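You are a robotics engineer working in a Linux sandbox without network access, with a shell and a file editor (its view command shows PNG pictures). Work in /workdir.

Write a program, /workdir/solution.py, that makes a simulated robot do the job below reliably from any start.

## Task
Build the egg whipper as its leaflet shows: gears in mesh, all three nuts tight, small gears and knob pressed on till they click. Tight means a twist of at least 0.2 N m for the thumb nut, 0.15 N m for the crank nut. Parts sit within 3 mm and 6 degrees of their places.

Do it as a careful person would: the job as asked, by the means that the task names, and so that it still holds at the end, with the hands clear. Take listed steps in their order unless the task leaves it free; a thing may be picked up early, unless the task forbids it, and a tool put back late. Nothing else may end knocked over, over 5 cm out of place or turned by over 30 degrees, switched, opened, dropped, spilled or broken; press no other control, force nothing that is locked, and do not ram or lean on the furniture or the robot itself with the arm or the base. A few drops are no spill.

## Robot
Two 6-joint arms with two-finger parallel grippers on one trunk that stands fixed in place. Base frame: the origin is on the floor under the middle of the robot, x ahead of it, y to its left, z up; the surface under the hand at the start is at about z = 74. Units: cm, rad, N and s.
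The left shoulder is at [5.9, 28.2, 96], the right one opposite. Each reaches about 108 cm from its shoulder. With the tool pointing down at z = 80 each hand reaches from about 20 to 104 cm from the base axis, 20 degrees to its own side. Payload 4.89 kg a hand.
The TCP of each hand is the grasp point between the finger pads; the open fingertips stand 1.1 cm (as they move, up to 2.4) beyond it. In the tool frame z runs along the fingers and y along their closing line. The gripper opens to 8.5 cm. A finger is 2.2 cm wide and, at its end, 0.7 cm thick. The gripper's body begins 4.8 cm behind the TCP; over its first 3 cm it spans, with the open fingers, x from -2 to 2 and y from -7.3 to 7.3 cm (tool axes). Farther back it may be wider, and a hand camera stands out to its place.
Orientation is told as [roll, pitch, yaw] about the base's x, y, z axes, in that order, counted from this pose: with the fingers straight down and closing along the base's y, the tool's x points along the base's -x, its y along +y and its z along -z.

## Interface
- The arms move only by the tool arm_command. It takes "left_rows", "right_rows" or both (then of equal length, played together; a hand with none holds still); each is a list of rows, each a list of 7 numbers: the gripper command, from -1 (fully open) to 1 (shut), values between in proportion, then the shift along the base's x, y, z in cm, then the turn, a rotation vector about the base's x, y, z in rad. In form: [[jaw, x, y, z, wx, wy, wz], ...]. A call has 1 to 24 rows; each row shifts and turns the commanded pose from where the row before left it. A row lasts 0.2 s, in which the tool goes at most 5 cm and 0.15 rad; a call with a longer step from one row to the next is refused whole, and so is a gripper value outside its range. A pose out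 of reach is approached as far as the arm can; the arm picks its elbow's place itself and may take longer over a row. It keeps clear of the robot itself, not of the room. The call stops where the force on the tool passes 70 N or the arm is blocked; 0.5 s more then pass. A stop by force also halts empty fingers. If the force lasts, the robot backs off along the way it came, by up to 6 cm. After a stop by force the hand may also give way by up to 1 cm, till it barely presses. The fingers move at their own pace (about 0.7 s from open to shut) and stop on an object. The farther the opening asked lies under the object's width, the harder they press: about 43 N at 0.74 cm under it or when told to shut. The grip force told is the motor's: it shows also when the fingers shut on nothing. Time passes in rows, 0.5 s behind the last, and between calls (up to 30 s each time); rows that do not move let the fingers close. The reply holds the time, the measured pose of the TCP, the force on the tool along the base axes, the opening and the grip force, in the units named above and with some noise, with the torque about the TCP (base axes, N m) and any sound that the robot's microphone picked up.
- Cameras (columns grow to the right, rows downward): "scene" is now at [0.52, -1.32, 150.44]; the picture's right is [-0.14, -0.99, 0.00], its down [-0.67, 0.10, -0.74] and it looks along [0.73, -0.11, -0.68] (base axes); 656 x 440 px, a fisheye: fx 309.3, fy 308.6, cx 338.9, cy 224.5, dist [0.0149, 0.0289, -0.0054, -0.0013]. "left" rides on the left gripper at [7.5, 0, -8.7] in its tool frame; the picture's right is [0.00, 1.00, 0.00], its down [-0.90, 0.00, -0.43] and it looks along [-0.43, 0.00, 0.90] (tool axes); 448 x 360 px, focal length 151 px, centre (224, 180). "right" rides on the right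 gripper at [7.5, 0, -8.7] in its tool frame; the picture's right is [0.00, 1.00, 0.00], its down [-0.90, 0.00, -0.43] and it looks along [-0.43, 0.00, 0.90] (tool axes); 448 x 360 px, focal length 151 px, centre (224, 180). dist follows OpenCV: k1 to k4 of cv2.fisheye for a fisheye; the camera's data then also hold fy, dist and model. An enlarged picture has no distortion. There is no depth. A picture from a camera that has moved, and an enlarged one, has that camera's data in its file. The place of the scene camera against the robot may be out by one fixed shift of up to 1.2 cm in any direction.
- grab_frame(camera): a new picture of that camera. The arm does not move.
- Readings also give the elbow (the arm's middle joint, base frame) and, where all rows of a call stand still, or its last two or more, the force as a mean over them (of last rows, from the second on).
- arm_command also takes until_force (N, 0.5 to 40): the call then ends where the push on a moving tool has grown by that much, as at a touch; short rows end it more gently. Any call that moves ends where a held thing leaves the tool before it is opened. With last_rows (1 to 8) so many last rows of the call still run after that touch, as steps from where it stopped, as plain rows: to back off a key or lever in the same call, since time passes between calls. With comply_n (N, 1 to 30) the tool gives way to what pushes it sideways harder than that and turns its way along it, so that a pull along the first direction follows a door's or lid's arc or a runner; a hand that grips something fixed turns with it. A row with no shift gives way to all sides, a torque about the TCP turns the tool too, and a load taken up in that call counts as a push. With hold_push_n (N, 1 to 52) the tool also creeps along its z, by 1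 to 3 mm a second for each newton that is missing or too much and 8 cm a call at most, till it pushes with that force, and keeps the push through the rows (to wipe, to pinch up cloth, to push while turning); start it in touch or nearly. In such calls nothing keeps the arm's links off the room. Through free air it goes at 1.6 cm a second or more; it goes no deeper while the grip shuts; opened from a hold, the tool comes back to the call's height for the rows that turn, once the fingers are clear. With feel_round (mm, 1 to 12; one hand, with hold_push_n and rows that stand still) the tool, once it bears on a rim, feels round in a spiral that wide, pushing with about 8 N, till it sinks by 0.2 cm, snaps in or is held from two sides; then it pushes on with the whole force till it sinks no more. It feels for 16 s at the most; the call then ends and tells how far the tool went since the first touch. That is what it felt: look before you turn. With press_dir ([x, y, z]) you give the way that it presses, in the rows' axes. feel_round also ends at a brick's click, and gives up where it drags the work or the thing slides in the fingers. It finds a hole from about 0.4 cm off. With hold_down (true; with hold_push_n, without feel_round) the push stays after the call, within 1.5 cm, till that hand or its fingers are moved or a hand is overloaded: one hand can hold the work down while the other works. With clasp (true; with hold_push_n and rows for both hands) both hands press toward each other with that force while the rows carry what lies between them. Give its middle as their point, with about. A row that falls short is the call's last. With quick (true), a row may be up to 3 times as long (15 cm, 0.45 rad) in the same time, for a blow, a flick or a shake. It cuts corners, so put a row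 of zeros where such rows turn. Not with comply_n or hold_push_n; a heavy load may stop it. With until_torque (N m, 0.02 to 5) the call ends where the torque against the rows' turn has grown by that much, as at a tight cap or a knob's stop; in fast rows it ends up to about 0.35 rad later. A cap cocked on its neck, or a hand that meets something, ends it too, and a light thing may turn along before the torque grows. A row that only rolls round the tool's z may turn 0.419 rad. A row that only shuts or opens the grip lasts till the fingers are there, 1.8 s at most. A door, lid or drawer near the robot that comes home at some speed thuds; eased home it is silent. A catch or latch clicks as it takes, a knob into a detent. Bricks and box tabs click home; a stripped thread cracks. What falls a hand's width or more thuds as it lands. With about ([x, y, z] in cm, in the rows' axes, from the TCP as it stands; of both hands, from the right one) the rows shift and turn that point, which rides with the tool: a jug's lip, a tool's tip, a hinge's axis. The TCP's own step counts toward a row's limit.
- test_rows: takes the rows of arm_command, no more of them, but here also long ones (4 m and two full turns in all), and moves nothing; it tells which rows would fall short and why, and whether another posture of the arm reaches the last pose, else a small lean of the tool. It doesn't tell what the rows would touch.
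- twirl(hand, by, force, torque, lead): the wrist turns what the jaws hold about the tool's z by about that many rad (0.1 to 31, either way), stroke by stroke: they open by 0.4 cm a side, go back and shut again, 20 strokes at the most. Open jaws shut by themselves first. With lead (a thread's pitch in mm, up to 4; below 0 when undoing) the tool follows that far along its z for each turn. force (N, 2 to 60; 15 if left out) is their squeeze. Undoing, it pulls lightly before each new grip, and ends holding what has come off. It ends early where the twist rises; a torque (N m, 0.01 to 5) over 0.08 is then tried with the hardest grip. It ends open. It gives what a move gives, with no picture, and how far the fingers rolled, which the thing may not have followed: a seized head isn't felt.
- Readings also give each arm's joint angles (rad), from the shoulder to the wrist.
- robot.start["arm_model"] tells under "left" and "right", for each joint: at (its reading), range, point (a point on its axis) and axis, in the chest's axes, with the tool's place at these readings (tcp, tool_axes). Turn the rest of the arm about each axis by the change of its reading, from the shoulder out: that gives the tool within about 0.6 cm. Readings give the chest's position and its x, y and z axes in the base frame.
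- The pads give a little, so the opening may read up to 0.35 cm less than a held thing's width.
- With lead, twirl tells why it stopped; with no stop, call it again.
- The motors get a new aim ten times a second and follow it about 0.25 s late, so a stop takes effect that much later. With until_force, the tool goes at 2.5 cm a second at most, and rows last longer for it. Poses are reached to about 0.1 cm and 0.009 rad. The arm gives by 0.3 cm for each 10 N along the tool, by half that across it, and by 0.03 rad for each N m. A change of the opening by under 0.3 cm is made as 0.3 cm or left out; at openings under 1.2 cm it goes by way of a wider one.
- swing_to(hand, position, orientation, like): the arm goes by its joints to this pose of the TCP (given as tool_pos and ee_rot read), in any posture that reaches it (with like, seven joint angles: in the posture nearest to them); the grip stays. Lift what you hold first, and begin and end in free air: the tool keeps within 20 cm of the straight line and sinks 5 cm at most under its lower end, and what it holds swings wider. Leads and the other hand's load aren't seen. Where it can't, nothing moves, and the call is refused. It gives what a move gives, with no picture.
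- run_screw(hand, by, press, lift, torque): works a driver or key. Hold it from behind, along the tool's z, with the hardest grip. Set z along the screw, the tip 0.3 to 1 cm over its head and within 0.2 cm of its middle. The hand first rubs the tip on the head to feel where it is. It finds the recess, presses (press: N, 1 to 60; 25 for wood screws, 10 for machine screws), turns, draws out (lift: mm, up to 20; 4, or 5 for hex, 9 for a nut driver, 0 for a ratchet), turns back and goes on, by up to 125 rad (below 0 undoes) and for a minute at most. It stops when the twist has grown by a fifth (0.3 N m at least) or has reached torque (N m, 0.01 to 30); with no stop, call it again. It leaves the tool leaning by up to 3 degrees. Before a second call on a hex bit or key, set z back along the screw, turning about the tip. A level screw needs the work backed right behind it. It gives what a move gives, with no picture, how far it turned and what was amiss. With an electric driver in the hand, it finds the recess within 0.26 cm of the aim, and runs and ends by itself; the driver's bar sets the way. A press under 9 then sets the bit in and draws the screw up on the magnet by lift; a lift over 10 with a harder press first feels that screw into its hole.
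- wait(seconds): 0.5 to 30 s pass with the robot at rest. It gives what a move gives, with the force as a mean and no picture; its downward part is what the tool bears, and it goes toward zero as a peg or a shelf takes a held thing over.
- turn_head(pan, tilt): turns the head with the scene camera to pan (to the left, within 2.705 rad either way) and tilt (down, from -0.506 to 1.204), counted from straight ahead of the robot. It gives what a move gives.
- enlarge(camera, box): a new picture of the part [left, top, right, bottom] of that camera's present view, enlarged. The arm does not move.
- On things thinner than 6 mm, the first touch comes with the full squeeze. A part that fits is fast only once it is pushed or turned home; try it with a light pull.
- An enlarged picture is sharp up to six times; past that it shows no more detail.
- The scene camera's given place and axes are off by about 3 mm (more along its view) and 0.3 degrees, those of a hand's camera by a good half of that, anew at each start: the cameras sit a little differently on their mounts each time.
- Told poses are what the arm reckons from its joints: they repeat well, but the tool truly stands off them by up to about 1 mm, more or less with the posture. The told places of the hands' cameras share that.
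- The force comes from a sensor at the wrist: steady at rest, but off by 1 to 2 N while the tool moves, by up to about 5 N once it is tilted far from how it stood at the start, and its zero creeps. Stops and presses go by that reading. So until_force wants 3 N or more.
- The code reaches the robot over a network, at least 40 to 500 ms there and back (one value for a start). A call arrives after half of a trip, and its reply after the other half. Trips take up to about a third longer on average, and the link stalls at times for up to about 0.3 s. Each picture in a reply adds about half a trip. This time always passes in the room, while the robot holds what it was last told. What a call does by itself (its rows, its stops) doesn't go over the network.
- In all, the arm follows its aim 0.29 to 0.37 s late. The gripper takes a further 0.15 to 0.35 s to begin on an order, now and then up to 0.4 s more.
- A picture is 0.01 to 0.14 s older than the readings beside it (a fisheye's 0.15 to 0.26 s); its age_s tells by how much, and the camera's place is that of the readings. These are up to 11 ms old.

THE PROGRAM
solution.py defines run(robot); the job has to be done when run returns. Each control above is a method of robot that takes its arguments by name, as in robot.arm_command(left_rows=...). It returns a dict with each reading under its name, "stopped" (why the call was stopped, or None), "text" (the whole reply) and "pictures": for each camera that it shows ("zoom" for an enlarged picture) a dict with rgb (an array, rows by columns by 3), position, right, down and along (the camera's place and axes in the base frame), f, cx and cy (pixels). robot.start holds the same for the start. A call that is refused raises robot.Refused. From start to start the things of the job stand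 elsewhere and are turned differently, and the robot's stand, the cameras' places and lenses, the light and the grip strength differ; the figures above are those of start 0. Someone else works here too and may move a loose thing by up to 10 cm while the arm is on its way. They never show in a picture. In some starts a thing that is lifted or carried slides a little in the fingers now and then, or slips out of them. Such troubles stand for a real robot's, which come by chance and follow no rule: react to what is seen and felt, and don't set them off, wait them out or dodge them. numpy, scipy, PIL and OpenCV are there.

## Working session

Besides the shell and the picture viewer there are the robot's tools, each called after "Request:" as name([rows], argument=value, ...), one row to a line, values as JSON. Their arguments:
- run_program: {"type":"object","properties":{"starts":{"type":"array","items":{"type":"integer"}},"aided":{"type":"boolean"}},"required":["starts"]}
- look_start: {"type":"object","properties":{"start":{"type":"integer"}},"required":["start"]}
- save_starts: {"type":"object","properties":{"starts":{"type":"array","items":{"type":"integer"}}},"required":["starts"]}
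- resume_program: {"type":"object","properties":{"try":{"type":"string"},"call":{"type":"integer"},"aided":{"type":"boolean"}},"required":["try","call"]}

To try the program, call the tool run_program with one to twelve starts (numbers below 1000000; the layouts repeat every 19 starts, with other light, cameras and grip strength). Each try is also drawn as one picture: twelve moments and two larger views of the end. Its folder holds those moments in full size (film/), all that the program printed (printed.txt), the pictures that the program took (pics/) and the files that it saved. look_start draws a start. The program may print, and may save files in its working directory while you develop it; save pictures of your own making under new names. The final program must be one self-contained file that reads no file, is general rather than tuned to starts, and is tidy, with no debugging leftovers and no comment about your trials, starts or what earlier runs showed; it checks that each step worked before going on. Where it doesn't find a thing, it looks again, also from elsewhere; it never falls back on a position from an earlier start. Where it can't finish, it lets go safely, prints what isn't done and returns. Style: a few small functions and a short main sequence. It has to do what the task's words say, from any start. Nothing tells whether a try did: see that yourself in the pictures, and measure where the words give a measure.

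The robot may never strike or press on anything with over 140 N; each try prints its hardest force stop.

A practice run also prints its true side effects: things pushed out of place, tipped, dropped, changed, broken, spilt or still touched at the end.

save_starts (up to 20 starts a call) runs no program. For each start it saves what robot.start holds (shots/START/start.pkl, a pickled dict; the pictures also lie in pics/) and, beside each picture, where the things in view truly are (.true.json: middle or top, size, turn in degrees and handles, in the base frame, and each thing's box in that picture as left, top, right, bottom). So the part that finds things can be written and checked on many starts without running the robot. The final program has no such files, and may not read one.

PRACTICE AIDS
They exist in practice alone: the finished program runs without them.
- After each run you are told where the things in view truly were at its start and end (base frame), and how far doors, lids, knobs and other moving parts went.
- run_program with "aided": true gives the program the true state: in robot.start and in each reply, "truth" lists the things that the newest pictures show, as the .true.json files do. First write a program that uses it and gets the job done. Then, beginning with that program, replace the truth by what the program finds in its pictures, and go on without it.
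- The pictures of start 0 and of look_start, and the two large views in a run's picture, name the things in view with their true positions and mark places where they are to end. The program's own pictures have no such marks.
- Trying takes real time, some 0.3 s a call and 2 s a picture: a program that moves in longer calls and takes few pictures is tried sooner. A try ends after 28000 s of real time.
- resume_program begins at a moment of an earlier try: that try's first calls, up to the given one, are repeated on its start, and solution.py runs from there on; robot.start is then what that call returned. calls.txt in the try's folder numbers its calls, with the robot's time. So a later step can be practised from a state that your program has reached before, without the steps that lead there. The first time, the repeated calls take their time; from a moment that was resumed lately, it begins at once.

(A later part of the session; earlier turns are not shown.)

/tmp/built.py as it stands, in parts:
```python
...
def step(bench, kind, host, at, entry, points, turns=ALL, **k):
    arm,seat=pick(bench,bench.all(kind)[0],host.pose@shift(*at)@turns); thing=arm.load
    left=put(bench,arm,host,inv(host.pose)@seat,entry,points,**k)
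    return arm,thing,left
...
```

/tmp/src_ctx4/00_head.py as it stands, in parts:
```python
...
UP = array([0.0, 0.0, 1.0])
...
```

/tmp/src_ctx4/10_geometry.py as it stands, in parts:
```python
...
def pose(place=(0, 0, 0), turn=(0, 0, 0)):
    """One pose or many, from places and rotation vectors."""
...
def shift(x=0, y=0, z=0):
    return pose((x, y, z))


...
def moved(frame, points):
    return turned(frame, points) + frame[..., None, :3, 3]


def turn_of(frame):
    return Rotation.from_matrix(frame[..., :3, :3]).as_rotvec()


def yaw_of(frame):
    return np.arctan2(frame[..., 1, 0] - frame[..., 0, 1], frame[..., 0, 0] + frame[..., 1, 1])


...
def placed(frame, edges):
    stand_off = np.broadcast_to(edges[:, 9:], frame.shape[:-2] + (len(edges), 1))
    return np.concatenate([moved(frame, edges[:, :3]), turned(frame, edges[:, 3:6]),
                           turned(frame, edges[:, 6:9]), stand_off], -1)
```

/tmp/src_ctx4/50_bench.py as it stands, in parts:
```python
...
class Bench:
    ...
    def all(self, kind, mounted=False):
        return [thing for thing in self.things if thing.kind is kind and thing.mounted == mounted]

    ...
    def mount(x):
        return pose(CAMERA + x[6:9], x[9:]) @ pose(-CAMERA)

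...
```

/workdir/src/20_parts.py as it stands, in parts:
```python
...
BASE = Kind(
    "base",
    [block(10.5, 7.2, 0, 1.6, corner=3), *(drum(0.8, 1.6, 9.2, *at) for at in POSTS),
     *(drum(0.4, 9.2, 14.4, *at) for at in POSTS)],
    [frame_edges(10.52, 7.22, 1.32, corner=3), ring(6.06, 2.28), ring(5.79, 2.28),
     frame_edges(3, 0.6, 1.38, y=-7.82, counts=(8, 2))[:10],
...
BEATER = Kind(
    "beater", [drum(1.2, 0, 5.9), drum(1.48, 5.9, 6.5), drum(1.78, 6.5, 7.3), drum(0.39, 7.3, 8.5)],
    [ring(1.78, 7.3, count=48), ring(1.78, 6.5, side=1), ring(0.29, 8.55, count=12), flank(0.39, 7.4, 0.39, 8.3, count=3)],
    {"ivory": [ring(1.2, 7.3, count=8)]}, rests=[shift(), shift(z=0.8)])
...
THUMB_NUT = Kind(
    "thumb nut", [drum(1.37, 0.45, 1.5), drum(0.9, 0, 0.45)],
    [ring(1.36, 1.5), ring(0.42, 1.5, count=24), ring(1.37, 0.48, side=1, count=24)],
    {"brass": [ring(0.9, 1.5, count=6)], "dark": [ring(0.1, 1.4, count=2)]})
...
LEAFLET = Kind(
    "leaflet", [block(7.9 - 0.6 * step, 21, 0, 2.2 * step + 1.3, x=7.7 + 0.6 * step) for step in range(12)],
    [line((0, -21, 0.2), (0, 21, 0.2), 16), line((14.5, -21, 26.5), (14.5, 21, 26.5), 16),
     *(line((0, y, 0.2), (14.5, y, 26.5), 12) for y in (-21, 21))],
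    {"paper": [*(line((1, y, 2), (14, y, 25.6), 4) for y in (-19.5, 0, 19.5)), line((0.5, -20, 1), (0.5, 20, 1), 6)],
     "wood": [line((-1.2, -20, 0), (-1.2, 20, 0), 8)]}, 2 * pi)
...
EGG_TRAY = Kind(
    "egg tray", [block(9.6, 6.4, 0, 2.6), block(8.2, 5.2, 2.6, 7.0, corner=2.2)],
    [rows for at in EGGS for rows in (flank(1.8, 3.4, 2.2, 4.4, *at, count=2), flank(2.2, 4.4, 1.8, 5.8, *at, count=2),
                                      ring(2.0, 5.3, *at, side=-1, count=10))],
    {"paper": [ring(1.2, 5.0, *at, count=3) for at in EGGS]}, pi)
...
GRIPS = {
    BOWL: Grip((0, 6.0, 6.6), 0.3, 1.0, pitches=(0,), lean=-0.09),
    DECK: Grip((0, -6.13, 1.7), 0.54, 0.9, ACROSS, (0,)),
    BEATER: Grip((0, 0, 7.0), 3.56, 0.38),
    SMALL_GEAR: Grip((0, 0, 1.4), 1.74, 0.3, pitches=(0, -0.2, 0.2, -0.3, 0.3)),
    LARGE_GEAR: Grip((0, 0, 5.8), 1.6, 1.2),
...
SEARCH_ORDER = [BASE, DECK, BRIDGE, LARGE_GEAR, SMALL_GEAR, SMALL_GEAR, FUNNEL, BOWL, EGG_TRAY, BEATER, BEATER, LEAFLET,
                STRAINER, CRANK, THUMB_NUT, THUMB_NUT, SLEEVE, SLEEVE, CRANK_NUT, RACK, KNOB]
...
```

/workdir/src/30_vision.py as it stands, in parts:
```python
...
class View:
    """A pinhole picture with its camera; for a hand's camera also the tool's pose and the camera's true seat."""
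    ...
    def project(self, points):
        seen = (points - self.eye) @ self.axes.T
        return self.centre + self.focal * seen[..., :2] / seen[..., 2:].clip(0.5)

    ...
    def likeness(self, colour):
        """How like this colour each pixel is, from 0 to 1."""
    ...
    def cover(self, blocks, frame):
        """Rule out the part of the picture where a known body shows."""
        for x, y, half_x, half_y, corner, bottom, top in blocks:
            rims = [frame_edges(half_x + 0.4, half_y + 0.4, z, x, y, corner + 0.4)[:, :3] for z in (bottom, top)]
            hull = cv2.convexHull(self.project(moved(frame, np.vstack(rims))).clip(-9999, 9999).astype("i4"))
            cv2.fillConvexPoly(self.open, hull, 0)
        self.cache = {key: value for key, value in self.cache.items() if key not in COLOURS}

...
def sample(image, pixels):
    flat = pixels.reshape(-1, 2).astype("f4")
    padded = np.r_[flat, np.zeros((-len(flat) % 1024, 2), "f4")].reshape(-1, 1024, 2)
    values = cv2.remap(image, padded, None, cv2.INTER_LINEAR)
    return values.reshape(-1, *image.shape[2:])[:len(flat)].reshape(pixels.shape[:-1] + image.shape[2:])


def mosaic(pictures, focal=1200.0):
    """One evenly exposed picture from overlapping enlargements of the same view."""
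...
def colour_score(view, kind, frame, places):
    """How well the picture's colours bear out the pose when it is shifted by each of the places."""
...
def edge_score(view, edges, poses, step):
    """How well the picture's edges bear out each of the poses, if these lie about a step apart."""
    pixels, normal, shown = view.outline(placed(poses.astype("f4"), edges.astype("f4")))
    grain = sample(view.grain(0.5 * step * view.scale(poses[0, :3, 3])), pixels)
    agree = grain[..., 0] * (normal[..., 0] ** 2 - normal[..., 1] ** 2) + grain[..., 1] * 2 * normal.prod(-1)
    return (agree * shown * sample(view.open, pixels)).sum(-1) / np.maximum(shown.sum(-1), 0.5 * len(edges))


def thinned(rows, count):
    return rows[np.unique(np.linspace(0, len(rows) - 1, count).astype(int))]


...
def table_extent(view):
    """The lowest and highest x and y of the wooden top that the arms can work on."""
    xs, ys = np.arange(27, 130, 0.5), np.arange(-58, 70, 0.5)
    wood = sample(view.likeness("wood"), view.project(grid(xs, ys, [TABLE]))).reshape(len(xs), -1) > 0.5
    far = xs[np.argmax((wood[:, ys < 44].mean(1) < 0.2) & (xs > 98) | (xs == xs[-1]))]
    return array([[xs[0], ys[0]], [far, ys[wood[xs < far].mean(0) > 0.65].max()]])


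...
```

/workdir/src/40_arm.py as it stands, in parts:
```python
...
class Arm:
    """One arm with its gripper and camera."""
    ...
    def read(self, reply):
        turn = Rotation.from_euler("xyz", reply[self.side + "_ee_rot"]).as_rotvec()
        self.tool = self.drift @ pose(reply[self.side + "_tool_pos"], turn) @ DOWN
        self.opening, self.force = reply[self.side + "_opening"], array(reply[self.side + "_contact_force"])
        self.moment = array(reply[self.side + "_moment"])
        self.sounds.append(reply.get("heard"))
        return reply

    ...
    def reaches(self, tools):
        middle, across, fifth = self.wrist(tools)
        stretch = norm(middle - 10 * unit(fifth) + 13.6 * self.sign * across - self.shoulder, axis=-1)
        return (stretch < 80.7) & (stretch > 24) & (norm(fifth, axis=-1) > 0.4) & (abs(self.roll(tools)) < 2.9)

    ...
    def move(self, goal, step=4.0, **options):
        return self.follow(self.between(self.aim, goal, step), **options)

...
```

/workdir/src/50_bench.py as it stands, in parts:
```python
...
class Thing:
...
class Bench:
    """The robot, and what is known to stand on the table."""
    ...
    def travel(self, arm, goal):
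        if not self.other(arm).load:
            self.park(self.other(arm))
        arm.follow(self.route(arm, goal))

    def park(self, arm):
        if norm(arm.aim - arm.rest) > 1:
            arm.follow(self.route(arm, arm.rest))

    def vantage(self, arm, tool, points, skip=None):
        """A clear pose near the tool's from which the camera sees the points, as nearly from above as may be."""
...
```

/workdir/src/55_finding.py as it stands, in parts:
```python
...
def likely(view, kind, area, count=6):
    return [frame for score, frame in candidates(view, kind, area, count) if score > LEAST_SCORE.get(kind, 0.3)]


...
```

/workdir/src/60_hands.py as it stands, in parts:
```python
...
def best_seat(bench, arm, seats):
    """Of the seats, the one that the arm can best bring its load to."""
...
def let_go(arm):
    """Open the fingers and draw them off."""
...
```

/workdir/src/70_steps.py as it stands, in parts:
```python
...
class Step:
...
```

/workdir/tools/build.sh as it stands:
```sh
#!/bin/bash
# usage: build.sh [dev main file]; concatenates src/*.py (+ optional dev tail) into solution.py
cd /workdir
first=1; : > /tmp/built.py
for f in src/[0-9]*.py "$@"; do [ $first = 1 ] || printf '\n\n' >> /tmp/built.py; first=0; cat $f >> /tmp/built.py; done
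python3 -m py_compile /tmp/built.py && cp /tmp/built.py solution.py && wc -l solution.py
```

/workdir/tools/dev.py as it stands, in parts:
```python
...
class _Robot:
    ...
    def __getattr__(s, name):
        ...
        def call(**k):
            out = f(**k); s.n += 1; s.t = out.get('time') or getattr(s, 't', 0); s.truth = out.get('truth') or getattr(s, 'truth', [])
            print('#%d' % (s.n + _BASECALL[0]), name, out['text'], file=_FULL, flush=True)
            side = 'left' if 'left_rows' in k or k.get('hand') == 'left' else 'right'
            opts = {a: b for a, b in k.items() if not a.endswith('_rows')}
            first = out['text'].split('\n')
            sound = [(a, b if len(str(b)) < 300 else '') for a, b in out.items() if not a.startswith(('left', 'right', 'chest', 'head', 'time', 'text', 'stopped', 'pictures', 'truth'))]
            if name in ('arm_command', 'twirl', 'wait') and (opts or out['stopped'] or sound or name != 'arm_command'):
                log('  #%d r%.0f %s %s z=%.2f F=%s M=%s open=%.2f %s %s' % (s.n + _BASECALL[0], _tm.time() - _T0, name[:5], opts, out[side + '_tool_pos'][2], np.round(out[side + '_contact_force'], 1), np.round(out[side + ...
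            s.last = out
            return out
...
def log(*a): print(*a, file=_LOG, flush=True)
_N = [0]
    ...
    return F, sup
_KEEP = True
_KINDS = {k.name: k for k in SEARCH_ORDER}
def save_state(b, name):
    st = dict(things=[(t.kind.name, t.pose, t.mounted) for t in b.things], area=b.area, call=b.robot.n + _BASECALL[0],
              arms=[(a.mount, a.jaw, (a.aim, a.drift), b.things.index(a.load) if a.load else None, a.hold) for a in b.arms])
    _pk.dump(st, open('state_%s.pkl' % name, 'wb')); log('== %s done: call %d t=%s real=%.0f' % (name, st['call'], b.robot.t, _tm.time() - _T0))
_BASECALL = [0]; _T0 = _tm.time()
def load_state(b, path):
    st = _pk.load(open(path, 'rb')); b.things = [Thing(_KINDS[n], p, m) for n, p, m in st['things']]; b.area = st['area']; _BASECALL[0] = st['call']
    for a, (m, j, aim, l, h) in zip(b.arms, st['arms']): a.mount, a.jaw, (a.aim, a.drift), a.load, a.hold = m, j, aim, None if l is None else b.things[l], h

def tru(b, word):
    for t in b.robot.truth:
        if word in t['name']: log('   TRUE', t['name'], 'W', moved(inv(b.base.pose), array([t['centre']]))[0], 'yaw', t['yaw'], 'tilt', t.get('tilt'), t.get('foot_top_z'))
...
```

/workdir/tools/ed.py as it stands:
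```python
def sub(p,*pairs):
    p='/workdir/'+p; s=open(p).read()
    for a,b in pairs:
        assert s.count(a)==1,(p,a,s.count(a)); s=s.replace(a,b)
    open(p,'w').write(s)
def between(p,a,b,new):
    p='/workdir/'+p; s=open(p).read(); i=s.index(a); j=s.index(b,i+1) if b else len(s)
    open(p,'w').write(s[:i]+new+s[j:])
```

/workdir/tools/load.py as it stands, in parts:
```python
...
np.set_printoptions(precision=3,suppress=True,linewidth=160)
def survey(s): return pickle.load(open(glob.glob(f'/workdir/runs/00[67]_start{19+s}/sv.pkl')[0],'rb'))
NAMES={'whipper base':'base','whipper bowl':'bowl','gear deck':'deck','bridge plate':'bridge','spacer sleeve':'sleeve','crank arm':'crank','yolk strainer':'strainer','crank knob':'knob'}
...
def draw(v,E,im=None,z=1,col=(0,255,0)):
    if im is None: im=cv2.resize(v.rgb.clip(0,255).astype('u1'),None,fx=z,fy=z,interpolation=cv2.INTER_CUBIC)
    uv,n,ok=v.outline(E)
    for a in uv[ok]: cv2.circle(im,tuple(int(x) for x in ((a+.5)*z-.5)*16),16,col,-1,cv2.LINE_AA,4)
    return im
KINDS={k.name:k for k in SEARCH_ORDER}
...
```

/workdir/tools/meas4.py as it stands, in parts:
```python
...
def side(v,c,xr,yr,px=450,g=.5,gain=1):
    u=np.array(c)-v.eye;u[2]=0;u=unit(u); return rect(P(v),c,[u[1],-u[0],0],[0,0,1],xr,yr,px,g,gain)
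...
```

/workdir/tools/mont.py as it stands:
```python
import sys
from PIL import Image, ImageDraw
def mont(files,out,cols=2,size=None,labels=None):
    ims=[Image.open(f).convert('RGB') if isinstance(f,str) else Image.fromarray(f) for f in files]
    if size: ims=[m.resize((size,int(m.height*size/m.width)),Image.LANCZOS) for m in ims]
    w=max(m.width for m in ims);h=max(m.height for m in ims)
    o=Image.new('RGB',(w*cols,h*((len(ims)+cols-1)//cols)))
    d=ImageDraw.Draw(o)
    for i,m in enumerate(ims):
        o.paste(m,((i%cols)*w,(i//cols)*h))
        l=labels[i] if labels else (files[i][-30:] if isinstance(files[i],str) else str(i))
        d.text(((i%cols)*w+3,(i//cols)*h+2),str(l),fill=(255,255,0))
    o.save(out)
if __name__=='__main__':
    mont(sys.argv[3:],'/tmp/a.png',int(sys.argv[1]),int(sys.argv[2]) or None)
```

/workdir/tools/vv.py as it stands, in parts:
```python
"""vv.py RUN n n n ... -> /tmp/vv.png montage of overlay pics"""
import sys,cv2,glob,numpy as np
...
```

```bash
cd /workdir && cat tools/t4.py | head -40; cat tools/t1.py | head -30; ls /tmp/*.pkl
```

```text
from load import *
from multiprocessing import Pool
TS=pickle.load(open('/tmp/truth_scene.pkl','rb'))
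ORDER=[BASE,DECK,BRIDGE,LARGE_GEAR,SMALL_GEAR,SMALL_GEAR,FUNNEL,BOWL,BEATER,BEATER,EGG_TRAY,LEAFLET,STRAINER,CRANK,THUMB_NUT,THUMB_NUT,SLEEVE,SLEEVE,CRANK_NUT,RACK,KNOB]
def one(s):
    cv2.setNumThreads(1)
    d=survey(s); v=View(mosaic([d['scene',i] for i in (4,1,0,2,3,5)])); out=[]; C={}; A=table_extent(v)
    for k in ORDER:
        c=candidates(v,k,A)
        if c:
            sc,F=c[0]; alt=max([x for x,G in c if norm((F-G)[:2,3])>5],default=0)
            out.append((k.name,F,sc,alt)); C[k.name]=c
            if sc>.3: v.cover(k.blocks,F)
        else: out.append((k.name,shift(),0,0))
    pickle.dump((C,A),open(f'/tmp/C{s}.pkl','wb')); return out
if __name__=='__main__':
    R=Pool(2).map(one,range(19)); pickle.dump(R,open('/tmp/cands.pkl','wb'))
    for i,k in enumerate(ORDER):
        L=[]
        for s,out in enumerate(R):
            tr=[T for n,T,_ in TS[s] if n==k.name]; _,F,sc,alt=out[i]
            ok=any(norm((F-T)[:2,3])<(3 if k is FUNNEL else 2) and (k.period<6 or abs(wrap(yaw_of(F)-yaw_of(T)))<.2) for T in tr)
            L.append('%s%2d/%-2d'%(' ' if ok else '?' if len(tr)<ORDER.count(k) else '!',min(99,100*sc),100*alt))
        print('%-10s'%k.name,''.join(L))
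from load import *
K={k.name:k for k in PARTS}
out={}
for s in range(19):
    d=survey(s); v=View(mosaic([d['scene',i] for i in range(6)]))
    res=[]
    for t in truth(s):
        k=K[t['name']]; c=array(t['centre']); y=np.radians(t['yaw'])
        off={'base':(0,-.6),'bridge':(0,1.865),'crank':(2.72,0)}.get(k.name,(0,0))
        T=shift(c[0],c[1],c[2]-k.height/2 if k.name!='deck' else c[2]-1.25)@spin(y)@shift(-off[0],-off[1])
        g=grid(np.arange(-2.4,2.5,.15),np.arange(-2.4,2.5,.15),[0]); P=pose(g)@T
        sc=edge_score(v,k.edges,P,.15); res.append((k.name,T,sc))
    tot=sum(r[2] for r in res); o=g[tot.argmax()]
    near=norm(g-o,axis=1)<.8
    out[s]=[(n,pose(g[near][sc[near].argmax()])@T,sc[near].max()) for n,T,sc in res]
    print(s,o,' '.join('%s:%.2f'%(n[:4],x) for n,T,x in out[s]))
    if s==2:
        im=None
        for n,T,x in out[s]: im=draw(v,placed(T,K[n].edges),im)
        cv2.imwrite('/tmp/a.png',im[250:,:,::-1])
pickle.dump(out,open('/tmp/truth_scene.pkl','wb'))
/tmp/C0.pkl
/tmp/C1.pkl
/tmp/C10.pkl
/tmp/C11.pkl
/tmp/C12.pkl
/tmp/C13.pkl
/tmp/C14.pkl
/tmp/C15.pkl
/tmp/C16.pkl
/tmp/C17.pkl
/tmp/C18.pkl
/tmp/C2.pkl
/tmp/C3.pkl
/tmp/C4.pkl
/tmp/C5.pkl
/tmp/C6.pkl
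/tmp/C7.pkl
/tmp/C8.pkl
/tmp/C9.pkl
/tmp/cands.pkl
/tmp/truth_scene.pkl
```

```bash
cd /workdir && mkdir -p cache && cp /tmp/truth_scene.pkl cache/ && cat > tools/dry.py <<'E'
"""kinematic dry run of the whole program on the surveyed layouts (no vision, no physics)"""
exec(open('/workdir/tools/load.py').read().replace('def survey(s)','def saved(s)'))
import os,traceback
from multiprocessing import Pool
def things_of(s):
    f=f'/workdir/cache/things{s}.pkl'
    if not os.path.exists(f):
        d=saved(s); v=View(mosaic([d['scene',i] for i in (4,1,0,2,3,5)])); A=table_extent(v); out=[]
        for k in SEARCH_ORDER:
            for F in likely(v,k,A)[:1]: out.append((k.name,F)); v.cover(k.blocks,F)
        pickle.dump((out,A),open(f,'wb'))
    return pickle.load(open(f,'rb'))
class R:
    class Refused(Exception): pass
    start={s+k:v for s,p in(('left',[69,28,104]),('right',[54,-27,108])) for k,v in (('_tool_pos',p),('_ee_rot',[0,0,0]),('_opening',8.5),('_contact_force',[0,0,0]),('_moment',[0,0,0]))}
ROWS=[0]
def follow(s,poses,**o):
    path=np.r_[[s.aim],poses]; assert norm(np.diff(path[:,:3,3],axis=0),axis=1).max()<5.01 and norm(turn_of(path[1:]@inv(path[:-1])),axis=1).max()<.151
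    if not s.reaches(path[-1]): print('  unreachable',s.side,path[-1,:3,3])
    ROWS[0]+=len(poses); s.aim=s.tool=path[-1]; s.opening=(1-s.jaw)*4.25 if not s.load else GRIPS[s.load.kind].width; return {'stopped':None}
Arm.follow=follow; Arm.look=lambda *a:'view'; Arm.twirl=lambda s,*a,**k:{'stopped':'x'}
def check_hold(arm,*a): arm.load.pose=arm.tool@arm.hold; arm.opening=GRIPS[arm.load.kind].width
def refine(v,k,F,*a,**o): return F,1
def inspect(bench,arm,thing,tool):
    bench.travel(arm, bench.vantage(arm, tool, moved(thing.pose, thinned(thing.kind.edges, 16)[:, :3]), thing)); return 'view'
def turn_to_fit(*a): pass
def press(b,a): pass
STEPS=[Step(s.kind,s.host,s.place,s.entry,s.marks,s.proud,press if s.finish and s.finish.__name__=='press' else s.finish,s.which) for s in STEPS]
def lower_into(arm,seat,step): arm.move(seat@inv(arm.hold)); return True
def set_down(bench,arm,places):
    place=best_seat(bench,arm,places); bench.travel(arm,shift(z=2.0)@place@inv(arm.hold)); arm.move(place@inv(arm.hold)); NOTE.append('relay(%s %d,%d->%d,%d %s)'%(arm.load.kind.name,*P0[0],*place[:2,3],'up' if place[2,2]>.7 else 'lying')); let_go(arm)
_pick=pick; P0=[0]; NOTE=[]
def pick(bench,arm,thing,tool,v):
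    P0[0]=thing.pose[:2,3]; NOTE.append('%s%s'%(arm.side[0],'' if tool[2,2]<-.98 else '%.0f'%np.degrees(np.arccos(-tool[2,2])))); _pick(bench,arm,thing,tool,v)
def one(s):
    global overview
    cv2.setNumThreads(1); del NOTE[:]; t0=time.process_time(); ROWS[0]=0
    T,A=things_of(s); TS=pickle.load(open('/workdir/cache/truth_scene.pkl','rb'))[s]; b=Bench(R); b.area=A; t0=time.process_time()
    d=saved(s); V=View(mosaic([d['scene',i] for i in (4,1,0,2,3,5)]))
    def overview(b):
        for a in b.arms: b.park(a)
        return V
    for k in dict.fromkeys(SEARCH_ORDER):
        tr=[F for n,F,_ in TS if n==k.name]; de=[F for n,F in T if n==k.name]
        use=tr+[F for F in de if not any(norm((F-G)[:2,3])<4 for G in tr)]
        b.things+=[Thing(k,F,k is BASE) for F in use[:SEARCH_ORDER.count(k)]]
    for st in STEPS:
        if not b.all(st.kind): NOTE.append('NO '+st.kind.name); b.things.append(Thing(st.kind,shift(40,30,74)@st.kind.rests[0]))
        try: mount(b,st)
        except Trouble as e: NOTE.append('\n  TROUBLE %s at %s: %s'%(st.kind.name,b.all(st.kind)[0].pose[:3,3],e)); break
        except Exception: NOTE.append(traceback.format_exc()); break
    return '%d cpu%.0f rows%d '%(s,time.process_time()-t0,ROWS[0])+' '.join(NOTE)
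if __name__=='__main__':
    for r in Pool(2).imap(one,[int(a) for a in sys.argv[1:]] or range(19)): print(r,flush=True)
E
OMP_NUM_THREADS=1 python3 tools/dry.py 0 1
```

```text
0 cpu17 rows1105 r l r r l r r l l l l l l l l49 relay(knob 54,35->78,3 up) l r r
1 cpu18 rows1046 r l r r r r r l l l l l l l l39 relay(knob 61,40->39,34 up) r r r
```

```bash
cd /workdir && python3 - <<'E'
exec(open('/workdir/tools/ed.py').read())
between('tools/dev.py','def tru(b, word):',None,'''_TRUE = {'base': 'whipper base', 'bowl': 'whipper bowl', 'deck': 'gear deck', 'bridge': 'bridge plate', 'sleeve': 'spacer sleeve', 'crank': 'crank arm', 'strainer': 'yolk strainer', 'knob': 'crank knob'}
def _base(b): return [t for t in b.things if t.kind is BASE][0]
def tru(b, word):
    for t in b.robot.truth:
        w = moved(inv(_base(b).pose), array([t['centre']]))[0]
        if t['name'] == _TRUE.get(word, word) and norm(w[:2]) < 13: log('   TRUE', t['name'], 'W', w, 'yaw', t['yaw'], 'tilt', t.get('tilt'), t.get('foot_top_z'))
def snap(b, name, point=None, half=40):
    """scene camera close-up"""
    p = b.robot.grab_frame(camera='scene')['pictures']['scene'] if not hasattr(b, '_cam') else b._cam; b._cam = p
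    q = array([p['right'], p['down'], p['along']]) @ ((_base(b).pose[:3, 3] + 10 * UP if point is None else point) - p['position'])
    r = np.hypot(*q[:2]); u = array([p['cx'], p['cy']]) + p['f'] * np.arctan2(r, q[2]) * q[:2] / r
    z = b.robot.enlarge(camera='scene', box=[int(x) for x in (*(u - half), *(u + half))])['pictures']['zoom']
    cv2.imwrite(name + '.jpg', z['rgb'][..., ::-1])
import traceback as _tb, builtins as _bi
cv2.setNumThreads(1)
def print(*a, **k):
    _bi.print(*a, **k)
    if not k: log('!!', *a)
_ALL_STEPS = list(STEPS); _RESUME = None; _STOP = 99
_mount, _take_stock, _run, _pick, _lower_into, _line_up, _set_down, _overview = mount, take_stock, run, pick, lower_into, line_up, set_down, overview
def mount(b, step):
    i = [s is step for s in _ALL_STEPS].index(True)
    if i >= _STOP: raise SystemExit
    log('-- step', i, step.kind.name, 'call', b.robot.n + _BASECALL[0])
    _mount(b, step); tru(b, step.kind.name)
    if step.kind is THUMB_NUT: tru(b, 'base'); tru(b, 'bridge')
    save_state(b, 's%02d' % i)
def take_stock(b):
    if _RESUME: load_state(b, _RESUME); return
    _take_stock(b); log('stock', ' '.join('%s(%.0f,%.0f)' % (t.kind.name, *t.pose[:2, 3]) for t in b.things), 'head', b.head_mount[:2, 3]); save_state(b, 'cal')
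def pick(b, arm, thing, tool, v):
    log('  pick', arm.side, thing.kind.name, thing.pose[:3, 3], 'tilt %.0f' % np.degrees(np.arccos(-tool[2, 2]))); _pick(b, arm, thing, tool, v); log('  held open=%.2f' % arm.opening)
def lower_into(arm, seat, step):
    log('  lined', (arm.load.pose - seat)[:2, 3], turn_of(arm.load.pose @ inv(seat)) * 1000); ok = _lower_into(arm, seat, step)
    log('  left', (arm.tool @ arm.hold - seat)[:3, 3], ok); return ok
def set_down(b, arm, places):
    t = arm.load; _set_down(b, arm, places); log('  set down at', t.pose[:3, 3], 'axis', t.pose[:3, 2])
def overview(b):
    v = _overview(b); _N[0] += 1; cv2.imwrite('v%03d.jpg' % _N[0], v.rgb.clip(0, 255).astype('u1')[..., ::-1]); log('  v%03d overview' % _N[0]); return v
def run(robot):
    try: _run(_Robot(robot))
    except SystemExit: pass
    except Exception: log(_tb.format_exc()); _bi.print(_tb.format_exc()[-400:])
    log('END cpu %.0f real %.0f' % (_tm.process_time(), _tm.time() - _T0))
def resume(run, state):
    """state: 'cal' or 'sNN'"""
    global _RESUME, STEPS
    _RESUME = '/workdir/runs/%s/state_%s.pkl' % (run, state); STEPS = _ALL_STEPS[0 if state == 'cal' else int(state[1:]) + 1:]
''')
sub('tools/dev.py',("area=b.area, call","area=b.area, head=b.head_mount, call"),("b.area = st['area'];","b.area = st['area']; b.head_mount = st['head'];"),
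 ("_KEEP = True","_KEEP = True"),
 ("if name in ('arm_command', 'twirl', 'wait') and (opts or","if name in ('arm_command', 'twirl', 'wait') and ((opts and opts != {'until_force': 5.0}) or"))
E
tools/build.sh tools/dev.py; df -h /workdir | tail -1; du -sh runs; OMP_NUM_THREADS=1 python3 tools/dry.py
```

```text
1526 solution.py
/dev/vda        252G  2.1G   80G   3% /
669M	runs
0 cpu18 rows1105 r l r r l r r l l l l l l l l49 relay(knob 54,35->78,3 up) l r r
1 cpu18 rows1046 r l r r r r r l l l l l l l l39 relay(knob 61,40->39,34 up) r r r
2 cpu9 rows441 r l r r r r r 
  TROUBLE large gear at [ 79.1   -11.95   73.965]: the right arm finds no clear way
3 cpu21 rows1187 r l r r l r r l l l l NO thumb nut r l l relay(crank nut 72,7->44,15 up) l l32 relay(knob 83,41->74,42 up) l r r
4 cpu20 rows1088 r l r r r r r l l l l l l l l39 relay(knob 70,43->53,42 up) l r r
5 cpu11 rows640 r l r r r r r l l l 
  TROUBLE thumb nut at [49.6   3.45 74.05]: the thumb nut cannot be gripped where it lies
6 cpu16 rows1131 r l r r r r relay(small gear 97,-36->52,-10 up) r r l l l l l l l l39 relay(knob 96,27->46,-1 up) r r r29
7 cpu17 rows1061 r l r r r r r l l l l l l l l32 relay(knob 80,22->53,21 up) l r r
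8 cpu16 rows1046 r l r r r r l l l l l l l r l39 relay(knob 72,48->45,24 up) l r r
9 cpu17 rows1073 r l r r l r r l l l l l l l l49 relay(knob 89,18->64,17 up) l r r
10 cpu16 rows1003 r l r r r r r l l l l l l l l39 relay(knob 65,34->48,29 up) l r r
11 cpu15 rows1102 r r r r r r r l l l l l l NO crank nut r l39 relay(knob 83,26->49,34 up) l r r
12 cpu16 rows1177 r l r r l r r l l l l l r l l39 relay(knob 82,27->36,22 up) l r r
13 cpu19 rows1117 r l r r r r r l l l l l l l l32 relay(knob 68,5->36,-11 up) r r r
14 cpu16 rows1102 r l r r20 r r r r l l l l l l relay(crank nut 95,24->47,29 up) l l39 relay(knob 86,22->47,29 up) l r r
15 cpu19 rows1251 r l r r r r relay(small gear 100,-42->55,-38 up) r r l l l l l l l r relay(knob 82,-4->48,3 lying) l39 relay(knob 48,3->39,-14 up) r r r
16 cpu15 rows1094 r l r r r r r l l l l l l r l39 relay(knob 91,21->48,29 up) l r r
17 cpu17 rows1238 r l r l r relay(small gear 96,-31->49,-32 up) r r r l l l l l r l l49 relay(knob 57,44->48,26 up) l r r
18 cpu17 rows1122 r l r r l r r l l l l r r r l39 relay(knob 66,29->39,21 up) l r r
```

```bash
cd /workdir && cat > /tmp/a.py <<'E'
import pickle,numpy as np
np.set_printoptions(precision=1,suppress=True)
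for s in (2,5):
    T,A=pickle.load(open(f'/workdir/cache/things{s}.pkl','rb')); TS=pickle.load(open('/workdir/cache/truth_scene.pkl','rb'))[s]
    print(s,' '.join('%s%s'%(n,F[:3,3]) for n,F in T)); print('  T',' '.join('%s%s'%(n,F[:3,3]) for n,F,_ in TS))
E
python3 /tmp/a.py; sed -i 's/except Trouble as e: NOTE.append(\(.*\)); break/except Trouble as e: NOTE.append(\1+traceback.format_exc()[-900:]); break/' tools/dry.py; OMP_NUM_THREADS=1 python3 tools/dry.py 2
```

```text
2 base[59.2 -6.2 74. ] deck[55.3 18.6 74.2] bridge[77.7 15.9 75. ] large gear[ 79.  -12.1  74. ] small gear[ 54.6 -37.9  74. ] small gear[ 66.4 -40.8  74. ] funnel[ 93.8 -30.3  76.8] bowl[ 53.6 -24.2  74. ] egg tray[ 73.5 -52.6  74. ] beater[ 68.5 -26.4  74. ] leaflet[94.1 -2.  74. ] strainer[103.8 -41.3  74. ] crank[89.7 26.9 74. ] thumb nut[90.6 40.5 74. ] sleeve[83.9 34.9 74. ] sleeve[64.  29.3 74. ] crank nut[83.5 -3.3 74. ] rack[ 82.3 -28.5  74. ] knob[87.2  2.8 75.2]
  T base[59.2 -6.3 74. ] bowl[ 53.6 -24.1  74. ] deck[54.5 18.4 75.3] bridge[77.3 15.8 75.4] beater[88.8 -6.1 74. ] beater[ 68.4 -26.4  74. ] large gear[ 79.1 -12.   74. ] sleeve[64.  29.4 74. ] sleeve[83.9 34.9 74. ] crank[89.7 27.  74. ] funnel[ 97.8 -31.6  74. ] strainer[103.9 -41.4  74. ] small gear[ 66.3 -40.8  74. ] small gear[ 54.6 -37.9  74. ] thumb nut[90.6 40.4 74. ] crank nut[83.7 -3.3 74. ]
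5 base[46.6 -9.3 74. ] deck[63.3 11.8 74.8] bridge[74.3 10.5 74.9] large gear[ 81.4 -20.   74. ] small gear[ 55.4 -51.5  74. ] small gear[ 52.4 -23.8  74. ] funnel[ 80.7 -44.   74. ] bowl[ 62.6 -37.4  74. ] egg tray[94.5 -3.4 74. ] beater[ 63.3 -25.1  74. ] beater[ 74.1 -50.7  74. ] leaflet[73.8 46.3 74. ] strainer[ 87.7 -51.1  74. ] crank[ 69.6 -15.5  74. ] thumb nut[49.6  3.5 74. ] thumb nut[95.8 14.4 74. ] sleeve[51.8 29.  74. ] sleeve[75.8 30.8 74. ] crank nut[89.  24.8 74. ] rack[95.8 17.2 74. ] knob[63.9 31.2 75.2]
  T base[46.6 -9.5 74. ] bowl[ 62.7 -37.5  74. ] deck[62.8 11.7 75.3] bridge[73.8 10.4 75.4] beater[ 74.2 -50.8  74. ] beater[ 63.3 -25.1  74. ] large gear[ 81.5 -20.1  74. ] sleeve[51.8 28.9 74. ] sleeve[75.8 30.8 74. ] crank[ 69.7 -15.6  74. ] funnel[ 77.7 -42.3  76.8] small gear[ 55.4 -51.5  74. ] small gear[ 52.5 -23.8  74. ] thumb nut[95.6 14.4 74. ] thumb nut[49.6  3.4 74. ] crank nut[89.  24.9 74. ]
2 cpu8 rows441 r l r r r r r 
  TROUBLE large gear at [ 79.1   -11.95   73.965]: the right arm finds no clear wayl last):
  File "/workdir/tools/dry.py", line 49, in one
    try: mount(b,st)
         ~~~~~^^^^^^
  File "/workdir/src/70_steps.py", line 205, in mount
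    seat = insert(bench, arm, step, host)
  File "/workdir/src/70_steps.py", line 98, in insert
    sight(bench, arm, host, shift(z=step.entry) @ seat @ inv(arm.hold), step.marks)
    ~~~~~^^^^^^^^^^^^^^^^^^^^^^^^^^^^^^^^^^^^^^^^^^^^^^^^^^^^^^^^^^^^^^^^^^^^^^^^^^
  File "/workdir/src/70_steps.py", line 32, in sight
    bench.travel(arm, bench.vantage(arm, tool, moved(host.pose, marks)))
    ~~~~~~~~~~~~^^^^^^^^^^^^^^^^^^^^^^^^^^^^^^^^^^^^^^^^^^^^^^^^^^^^^^^^
  File "/workdir/src/50_bench.py", line 81, in travel
    arm.follow(self.route(arm, goal))
               ~~~~~~~~~~^^^^^^^^^^^
  File "/workdir/src/50_bench.py", line 76, in route
    raise Trouble(f"the {arm.side} arm finds no clear way")
Trouble: the right arm finds no clear way
```

View /workdir/shots/5/pics/000_scene.png

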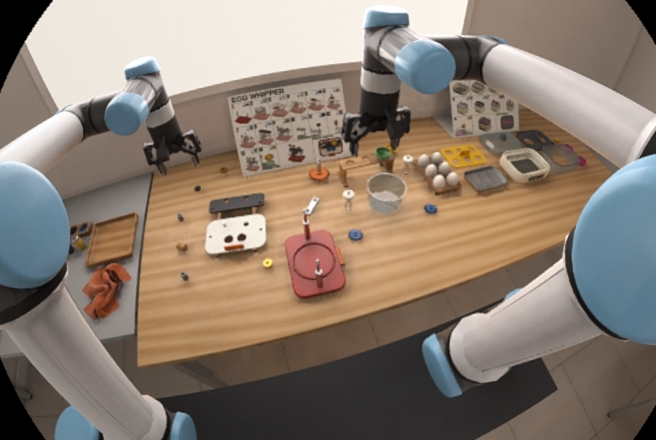

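```bash
cd /workdir && cat > /tmp/a.py <<'E'
exec(open('/workdir/tools/load.py').read().replace('def survey(s)','def saved(s)'))
ims=[]
for s in range(19):
    T,A=pickle.load(open(f'/workdir/cache/things{s}.pkl','rb'))
    print(s,' '.join('%s(%.0f,%.0f,%.0f)'%(n[:4],*F[:2,3],np.degrees(yaw_of(F))) for n,F in T if n in('leaflet','rack','egg tray','funnel','beater')),A[1])
    d=saved(s); v=View(mosaic([d['scene',i] for i in (4,1,0,2,3,5)])); im=None
    for n,F in T:
        if n in('leaflet','rack','egg tray'): im=draw(v,placed(F,KINDS[n].edges),im,col={'l':(255,0,255),'r':(0,255,0),'e':(0,0,255)}[n[0]])
    a=v.project(array([[110,10,90],[50,-62,74]])).astype(int)
    im=im[max(a[0,1],0):a[1,1],a[0,0]:]; im=cv2.resize(im,(500,380),interpolation=cv2.INTER_AREA); cv2.putText(im,str(s),(5,370),0,1,(255,0,0),2); ims.append(im)
sel=[2,5,6,8,12,13,14,15,18]
cv2.imwrite('/tmp/vv.png',np.vstack([np.hstack([ims[j] for j in sel[i:i+3]]) for i in (0,3,6)])[...,::-1])
E
python3 /tmp/a.py
```

```text
0 funn(96,-31,-0) egg (64,-54,-180) beat(85,-43,5) beat(63,-41,9) leaf(85,-3,-3) rack(73,-30,-90) [105.  54.]
1 funn(88,-40,4) egg (68,-51,-180) beat(60,-18,-5) beat(85,-24,10) leaf(89,-4,0) rack(77,-27,-89) [108.5  55. ]
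2 funn(94,-30,-7) egg (74,-53,-180) beat(68,-26,-7) leaf(94,-2,2) rack(82,-29,-91) [114.5  54. ]
3 funn(46,-37,-3) egg (64,-42,-180) beat(76,-33,-3) leaf(83,2,-1) rack(73,-18,-89) [104.5  64.5]
4 funn(73,-34,-1) egg (64,-48,-180) beat(87,-27,4) beat(63,-36,-0) leaf(85,-1,0) rack(73,-28,-94) [104.5  58.5]
5 funn(81,-44,0) egg (95,-3,88) beat(63,-25,-3) beat(74,-51,6) leaf(74,46,90) rack(96,17,-88) [109.   45.5]
6 funn(86,-37,4) egg (74,-51,180) beat(87,-44,4) leaf(95,-2,-2) rack(94,49,-1) [116.   56.5]
7 funn(79,-48,-2) egg (63,-52,-180) beat(83,-31,1) beat(36,-37,3) leaf(84,-5,-0) rack(72,-28,-90) [103.5  54. ]
8 funn(59,-35,-2) egg (74,-48,-180) beat(89,-28,3) leaf(95,-3,0) rack(83,-23,-90) [114.5  59. ]
9 funn(62,-33,1) egg (63,-53,-180) beat(58,-25,-8) beat(86,-43,-0) leaf(84,-8,1) rack(72,-29,-90) [103.5  54. ]
10 funn(43,-38,2) egg (67,-52,180) beat(57,-21,0) beat(88,-34,2) leaf(87,-6,-0) rack(76,-28,-90) [107.  54.]
11 funn(73,-39,0) egg (62,-52,-180) beat(41,-21,-3) beat(81,-53,-4) leaf(83,-5,-1) rack(73,-33,-94) [102.5  54. ]
12 funn(93,-46,-6) egg (64,-57,-180) leaf(83,-8,-0) rack(74,-37,-88) [104.   49.5]
13 funn(97,-32,-7) egg (70,-52,-180) beat(87,-54,9) beat(53,-15,6) leaf(87,-4,-2) rack(79,-27,-90) [129.5  56. ]
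14 funn(77,-36,-1) egg (69,-54,-180) beat(84,-26,6) leaf(90,-6,-0) rack(77,-30,88) [109.5  53.5]
15 funn(82,-36,4) egg (67,-52,180) beat(70,-38,1) beat(92,-31,-1) leaf(88,-6,-1) rack(47,46,180) [108.5  53.5]
16 funn(91,-32,3) egg (69,-52,-180) beat(42,-29,-3) beat(54,-21,-0) leaf(90,-6,-1) rack(77,-28,-89) [109.  54.]
17 funn(79,0,-6) egg (67,-46,180) beat(75,9,7) beat(86,-25,-9) leaf(88,0,-1) rack(76,-22,-90) [108.5  60. ]
18 funn(74,-41,-2) egg (64,-57,180) beat(71,-27,-12) leaf(85,-13,-1) rack(44,42,180) [104.5  49. ]
```

View /tmp/vv.png

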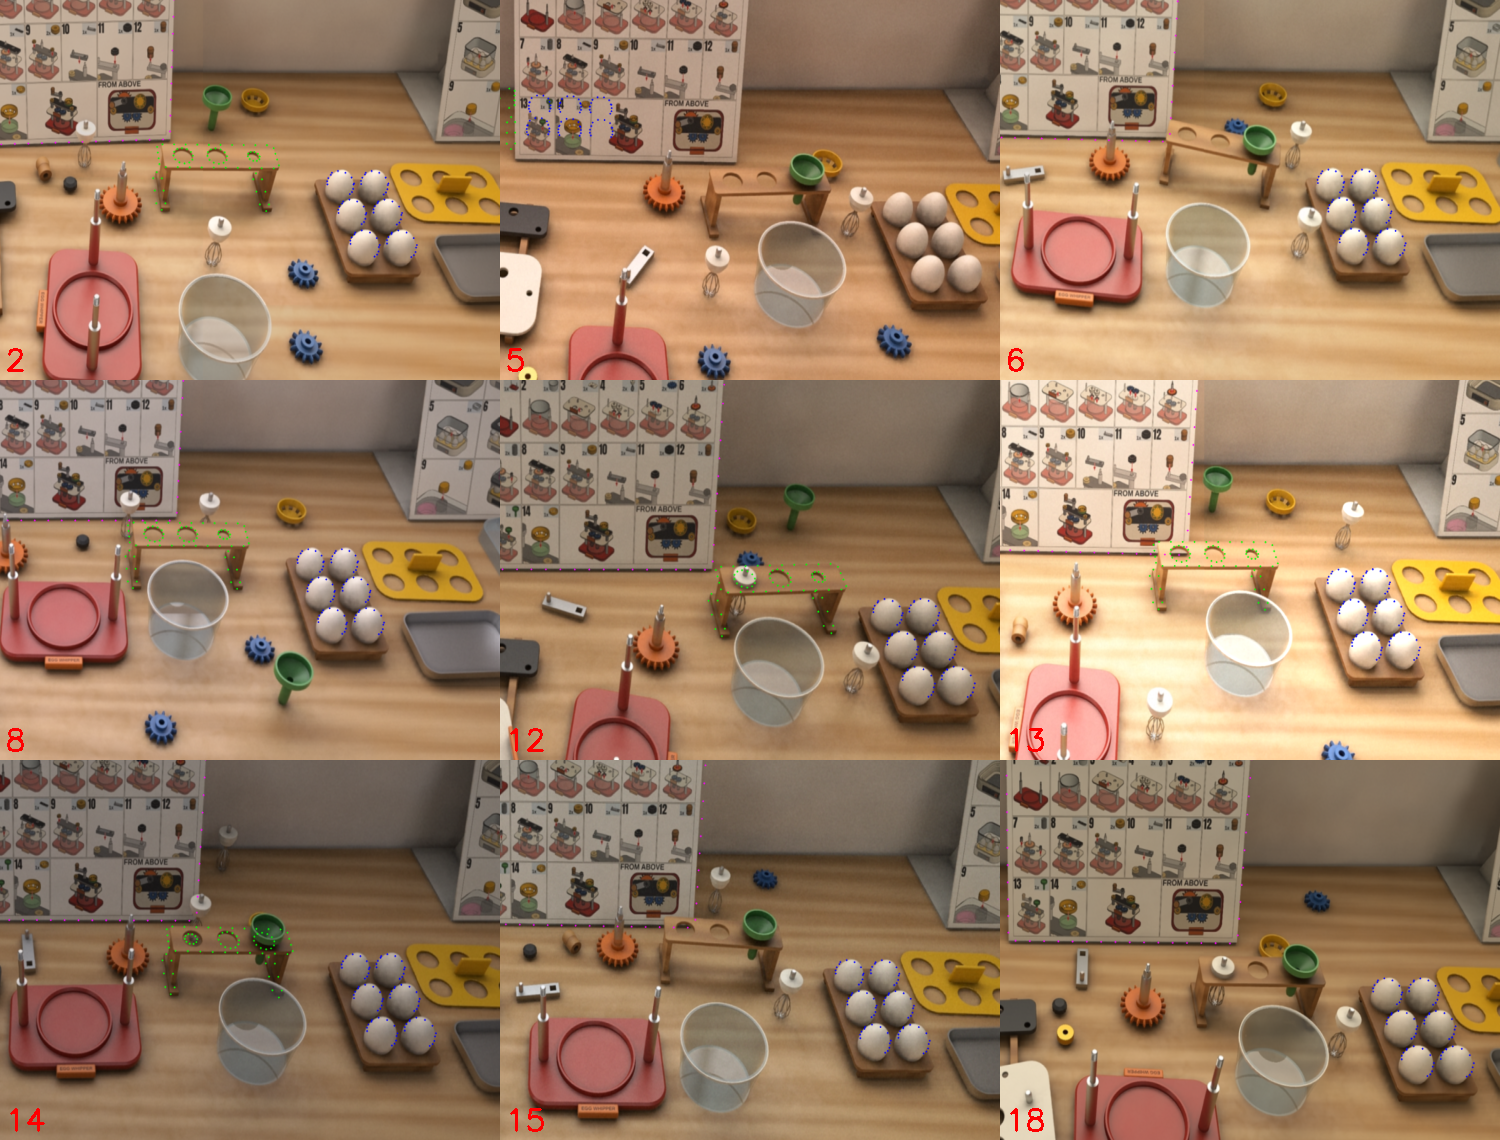

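```bash
cd /workdir && cat > /tmp/a.py <<'E'
exec(open('/workdir/tools/load.py').read().replace('def survey(s)','def saved(s)'))
from multiprocessing import Pool
TS=pickle.load(open('/workdir/cache/truth_scene.pkl','rb'))
def one(s):
    cv2.setNumThreads(1)
    T,A=pickle.load(open(f'/workdir/cache/things{s}.pkl','rb'))
    d=saved(s); v=View(mosaic([d['scene',i] for i in (4,1,0,2,3,5)])); v.likeness('wood'); t=v.cache['tint']
    L=dict(T)['leaflet'] if s!=5 else shift(89,-10,74); E=dict(T)['egg tray'] if s!=5 else shift(68,-59,74)
    med=lambda F,P: np.median(sample(t,v.project(moved(F,P))),0)
    o='%d leaf %s egg %s'%(s,med(L,LEAFLET.spots['paper']).round(2),med(E,EGG_TRAY.spots['paper']).round(2))
    for n,F,_ in TS[s]:
        if n=='beater': o+=' | %s c%.2f e%.2f'%(med(F,BEATER.spots['ivory']).round(2),colour_score(v,BEATER,F,np.zeros((1,3)))[0],edge_score(v,BEATER.edges,F[None],.05)[0])
    return o
for r in Pool(2).map(one,range(19)): print(r)
E
OMP_NUM_THREADS=1 python3 /tmp/a.py
```

```text
0 leaf [ 0.3  -0.15  0.2 ] egg [ 0.49 -0.17  0.22] | [ 0.67 -0.21  0.27] c1.00 e0.20 | [ 0.55 -0.19  0.23] c1.00 e0.38
1 leaf [ 0.2  -0.15  0.21] egg [ 0.49 -0.17  0.22] | [ 0.45 -0.17  0.21] c1.00 e0.71 | [ 0.67 -0.21  0.26] c0.93 e0.72
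2 leaf [ 0.2  -0.12  0.18] egg [ 0.44 -0.16  0.21] | [ 0.5  -0.21  0.27] c0.56 e0.61 | [ 0.46 -0.18  0.24] c1.00 e0.75
3 leaf [ 0.22 -0.15  0.21] egg [ 0.5  -0.18  0.21] | [ 0.61 -0.21  0.26] c1.00 e0.77 | [ 0.55 -0.19  0.21] c1.00 e0.75
4 leaf [ 0.12 -0.14  0.21] egg [ 0.5  -0.17  0.21] | [ 0.7  -0.21  0.28] c0.98 e0.73 | [ 0.62 -0.19  0.23] c1.00 e0.75
5 leaf [ 0.15 -0.12  0.16] egg [ 0.24 -0.12  0.17] | [ 0.53 -0.19  0.24] c1.00 e0.74 | [ 0.48 -0.19  0.23] c1.00 e0.77
6 leaf [ 0.18 -0.12  0.17] egg [ 0.44 -0.15  0.2 ] | [ 0.6  -0.21  0.29] c1.00 e0.71 | [ 0.53 -0.19  0.22] c1.00 e0.76
7 leaf [ 0.13 -0.13  0.18] egg [ 0.5  -0.17  0.22] | [ 0.72 -0.22  0.28] c0.98 e0.76 | [ 0.27 -0.17  0.26] c1.00 e0.66
8 leaf [ 0.19 -0.16  0.22] egg [ 0.43 -0.17  0.21] | [ 0.66 -0.21  0.26] c1.00 e0.73 | [ 0.64 -0.2   0.24] c0.55 e0.71
9 leaf [ 0.18 -0.15  0.2 ] egg [ 0.51 -0.18  0.22] | [ 0.55 -0.18  0.22] c1.00 e0.73 | [ 0.69 -0.21  0.27] c0.99 e0.74
10 leaf [ 0.17 -0.15  0.21] egg [ 0.47 -0.17  0.22] | [ 0.44 -0.17  0.21] c1.00 e0.69 | [ 0.71 -0.21  0.27] c0.97 e0.71
11 leaf [ 0.2  -0.15  0.22] egg [ 0.51 -0.17  0.22] | [ 0.41 -0.16  0.21] c1.00 e0.74 | [ 0.63 -0.21  0.27] c1.00 e0.75
12 leaf [ 0.13 -0.14  0.2 ] egg [ 0.5  -0.17  0.22] | [ 0.65 -0.2   0.25] c1.00 e0.81 | [ 0.59 -0.2   0.23] c1.00 e0.79
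13 leaf [ 0.19 -0.1   0.12] egg [ 0.44 -0.17  0.21] | [ 0.22 -0.16  0.23] c1.00 e0.61 | [ 0.58 -0.22  0.29] c0.98 e0.71
14 leaf [ 0.21 -0.15  0.22] egg [ 0.47 -0.18  0.22] | [ 0.68 -0.21  0.25] c0.89 e0.71 | [ 0.42 -0.19  0.25] c0.30 e0.53
15 leaf [ 0.21 -0.16  0.21] egg [ 0.49 -0.17  0.22] | [ 0.57 -0.19  0.24] c1.00 e0.71 | [ 0.67 -0.2   0.26] c1.00 e0.54
16 leaf [ 0.13 -0.14  0.2 ] egg [ 0.48 -0.17  0.22] | [ 0.34 -0.2   0.2 ] c1.00 e0.69 | [ 0.36 -0.2   0.22] c1.00 e0.71
17 leaf [ 0.17 -0.17  0.24] egg [ 0.46 -0.18  0.23] | [ 0.69 -0.22  0.27] c0.99 e0.65 | [ 0.48 -0.2   0.27] c1.00 e0.67
18 leaf [ 0.2  -0.15  0.2 ] egg [ 0.48 -0.17  0.22] | [ 0.64 -0.2   0.23] c1.00 e0.81 | [ 0.54 -0.19  0.23] c1.00 e0.73
```

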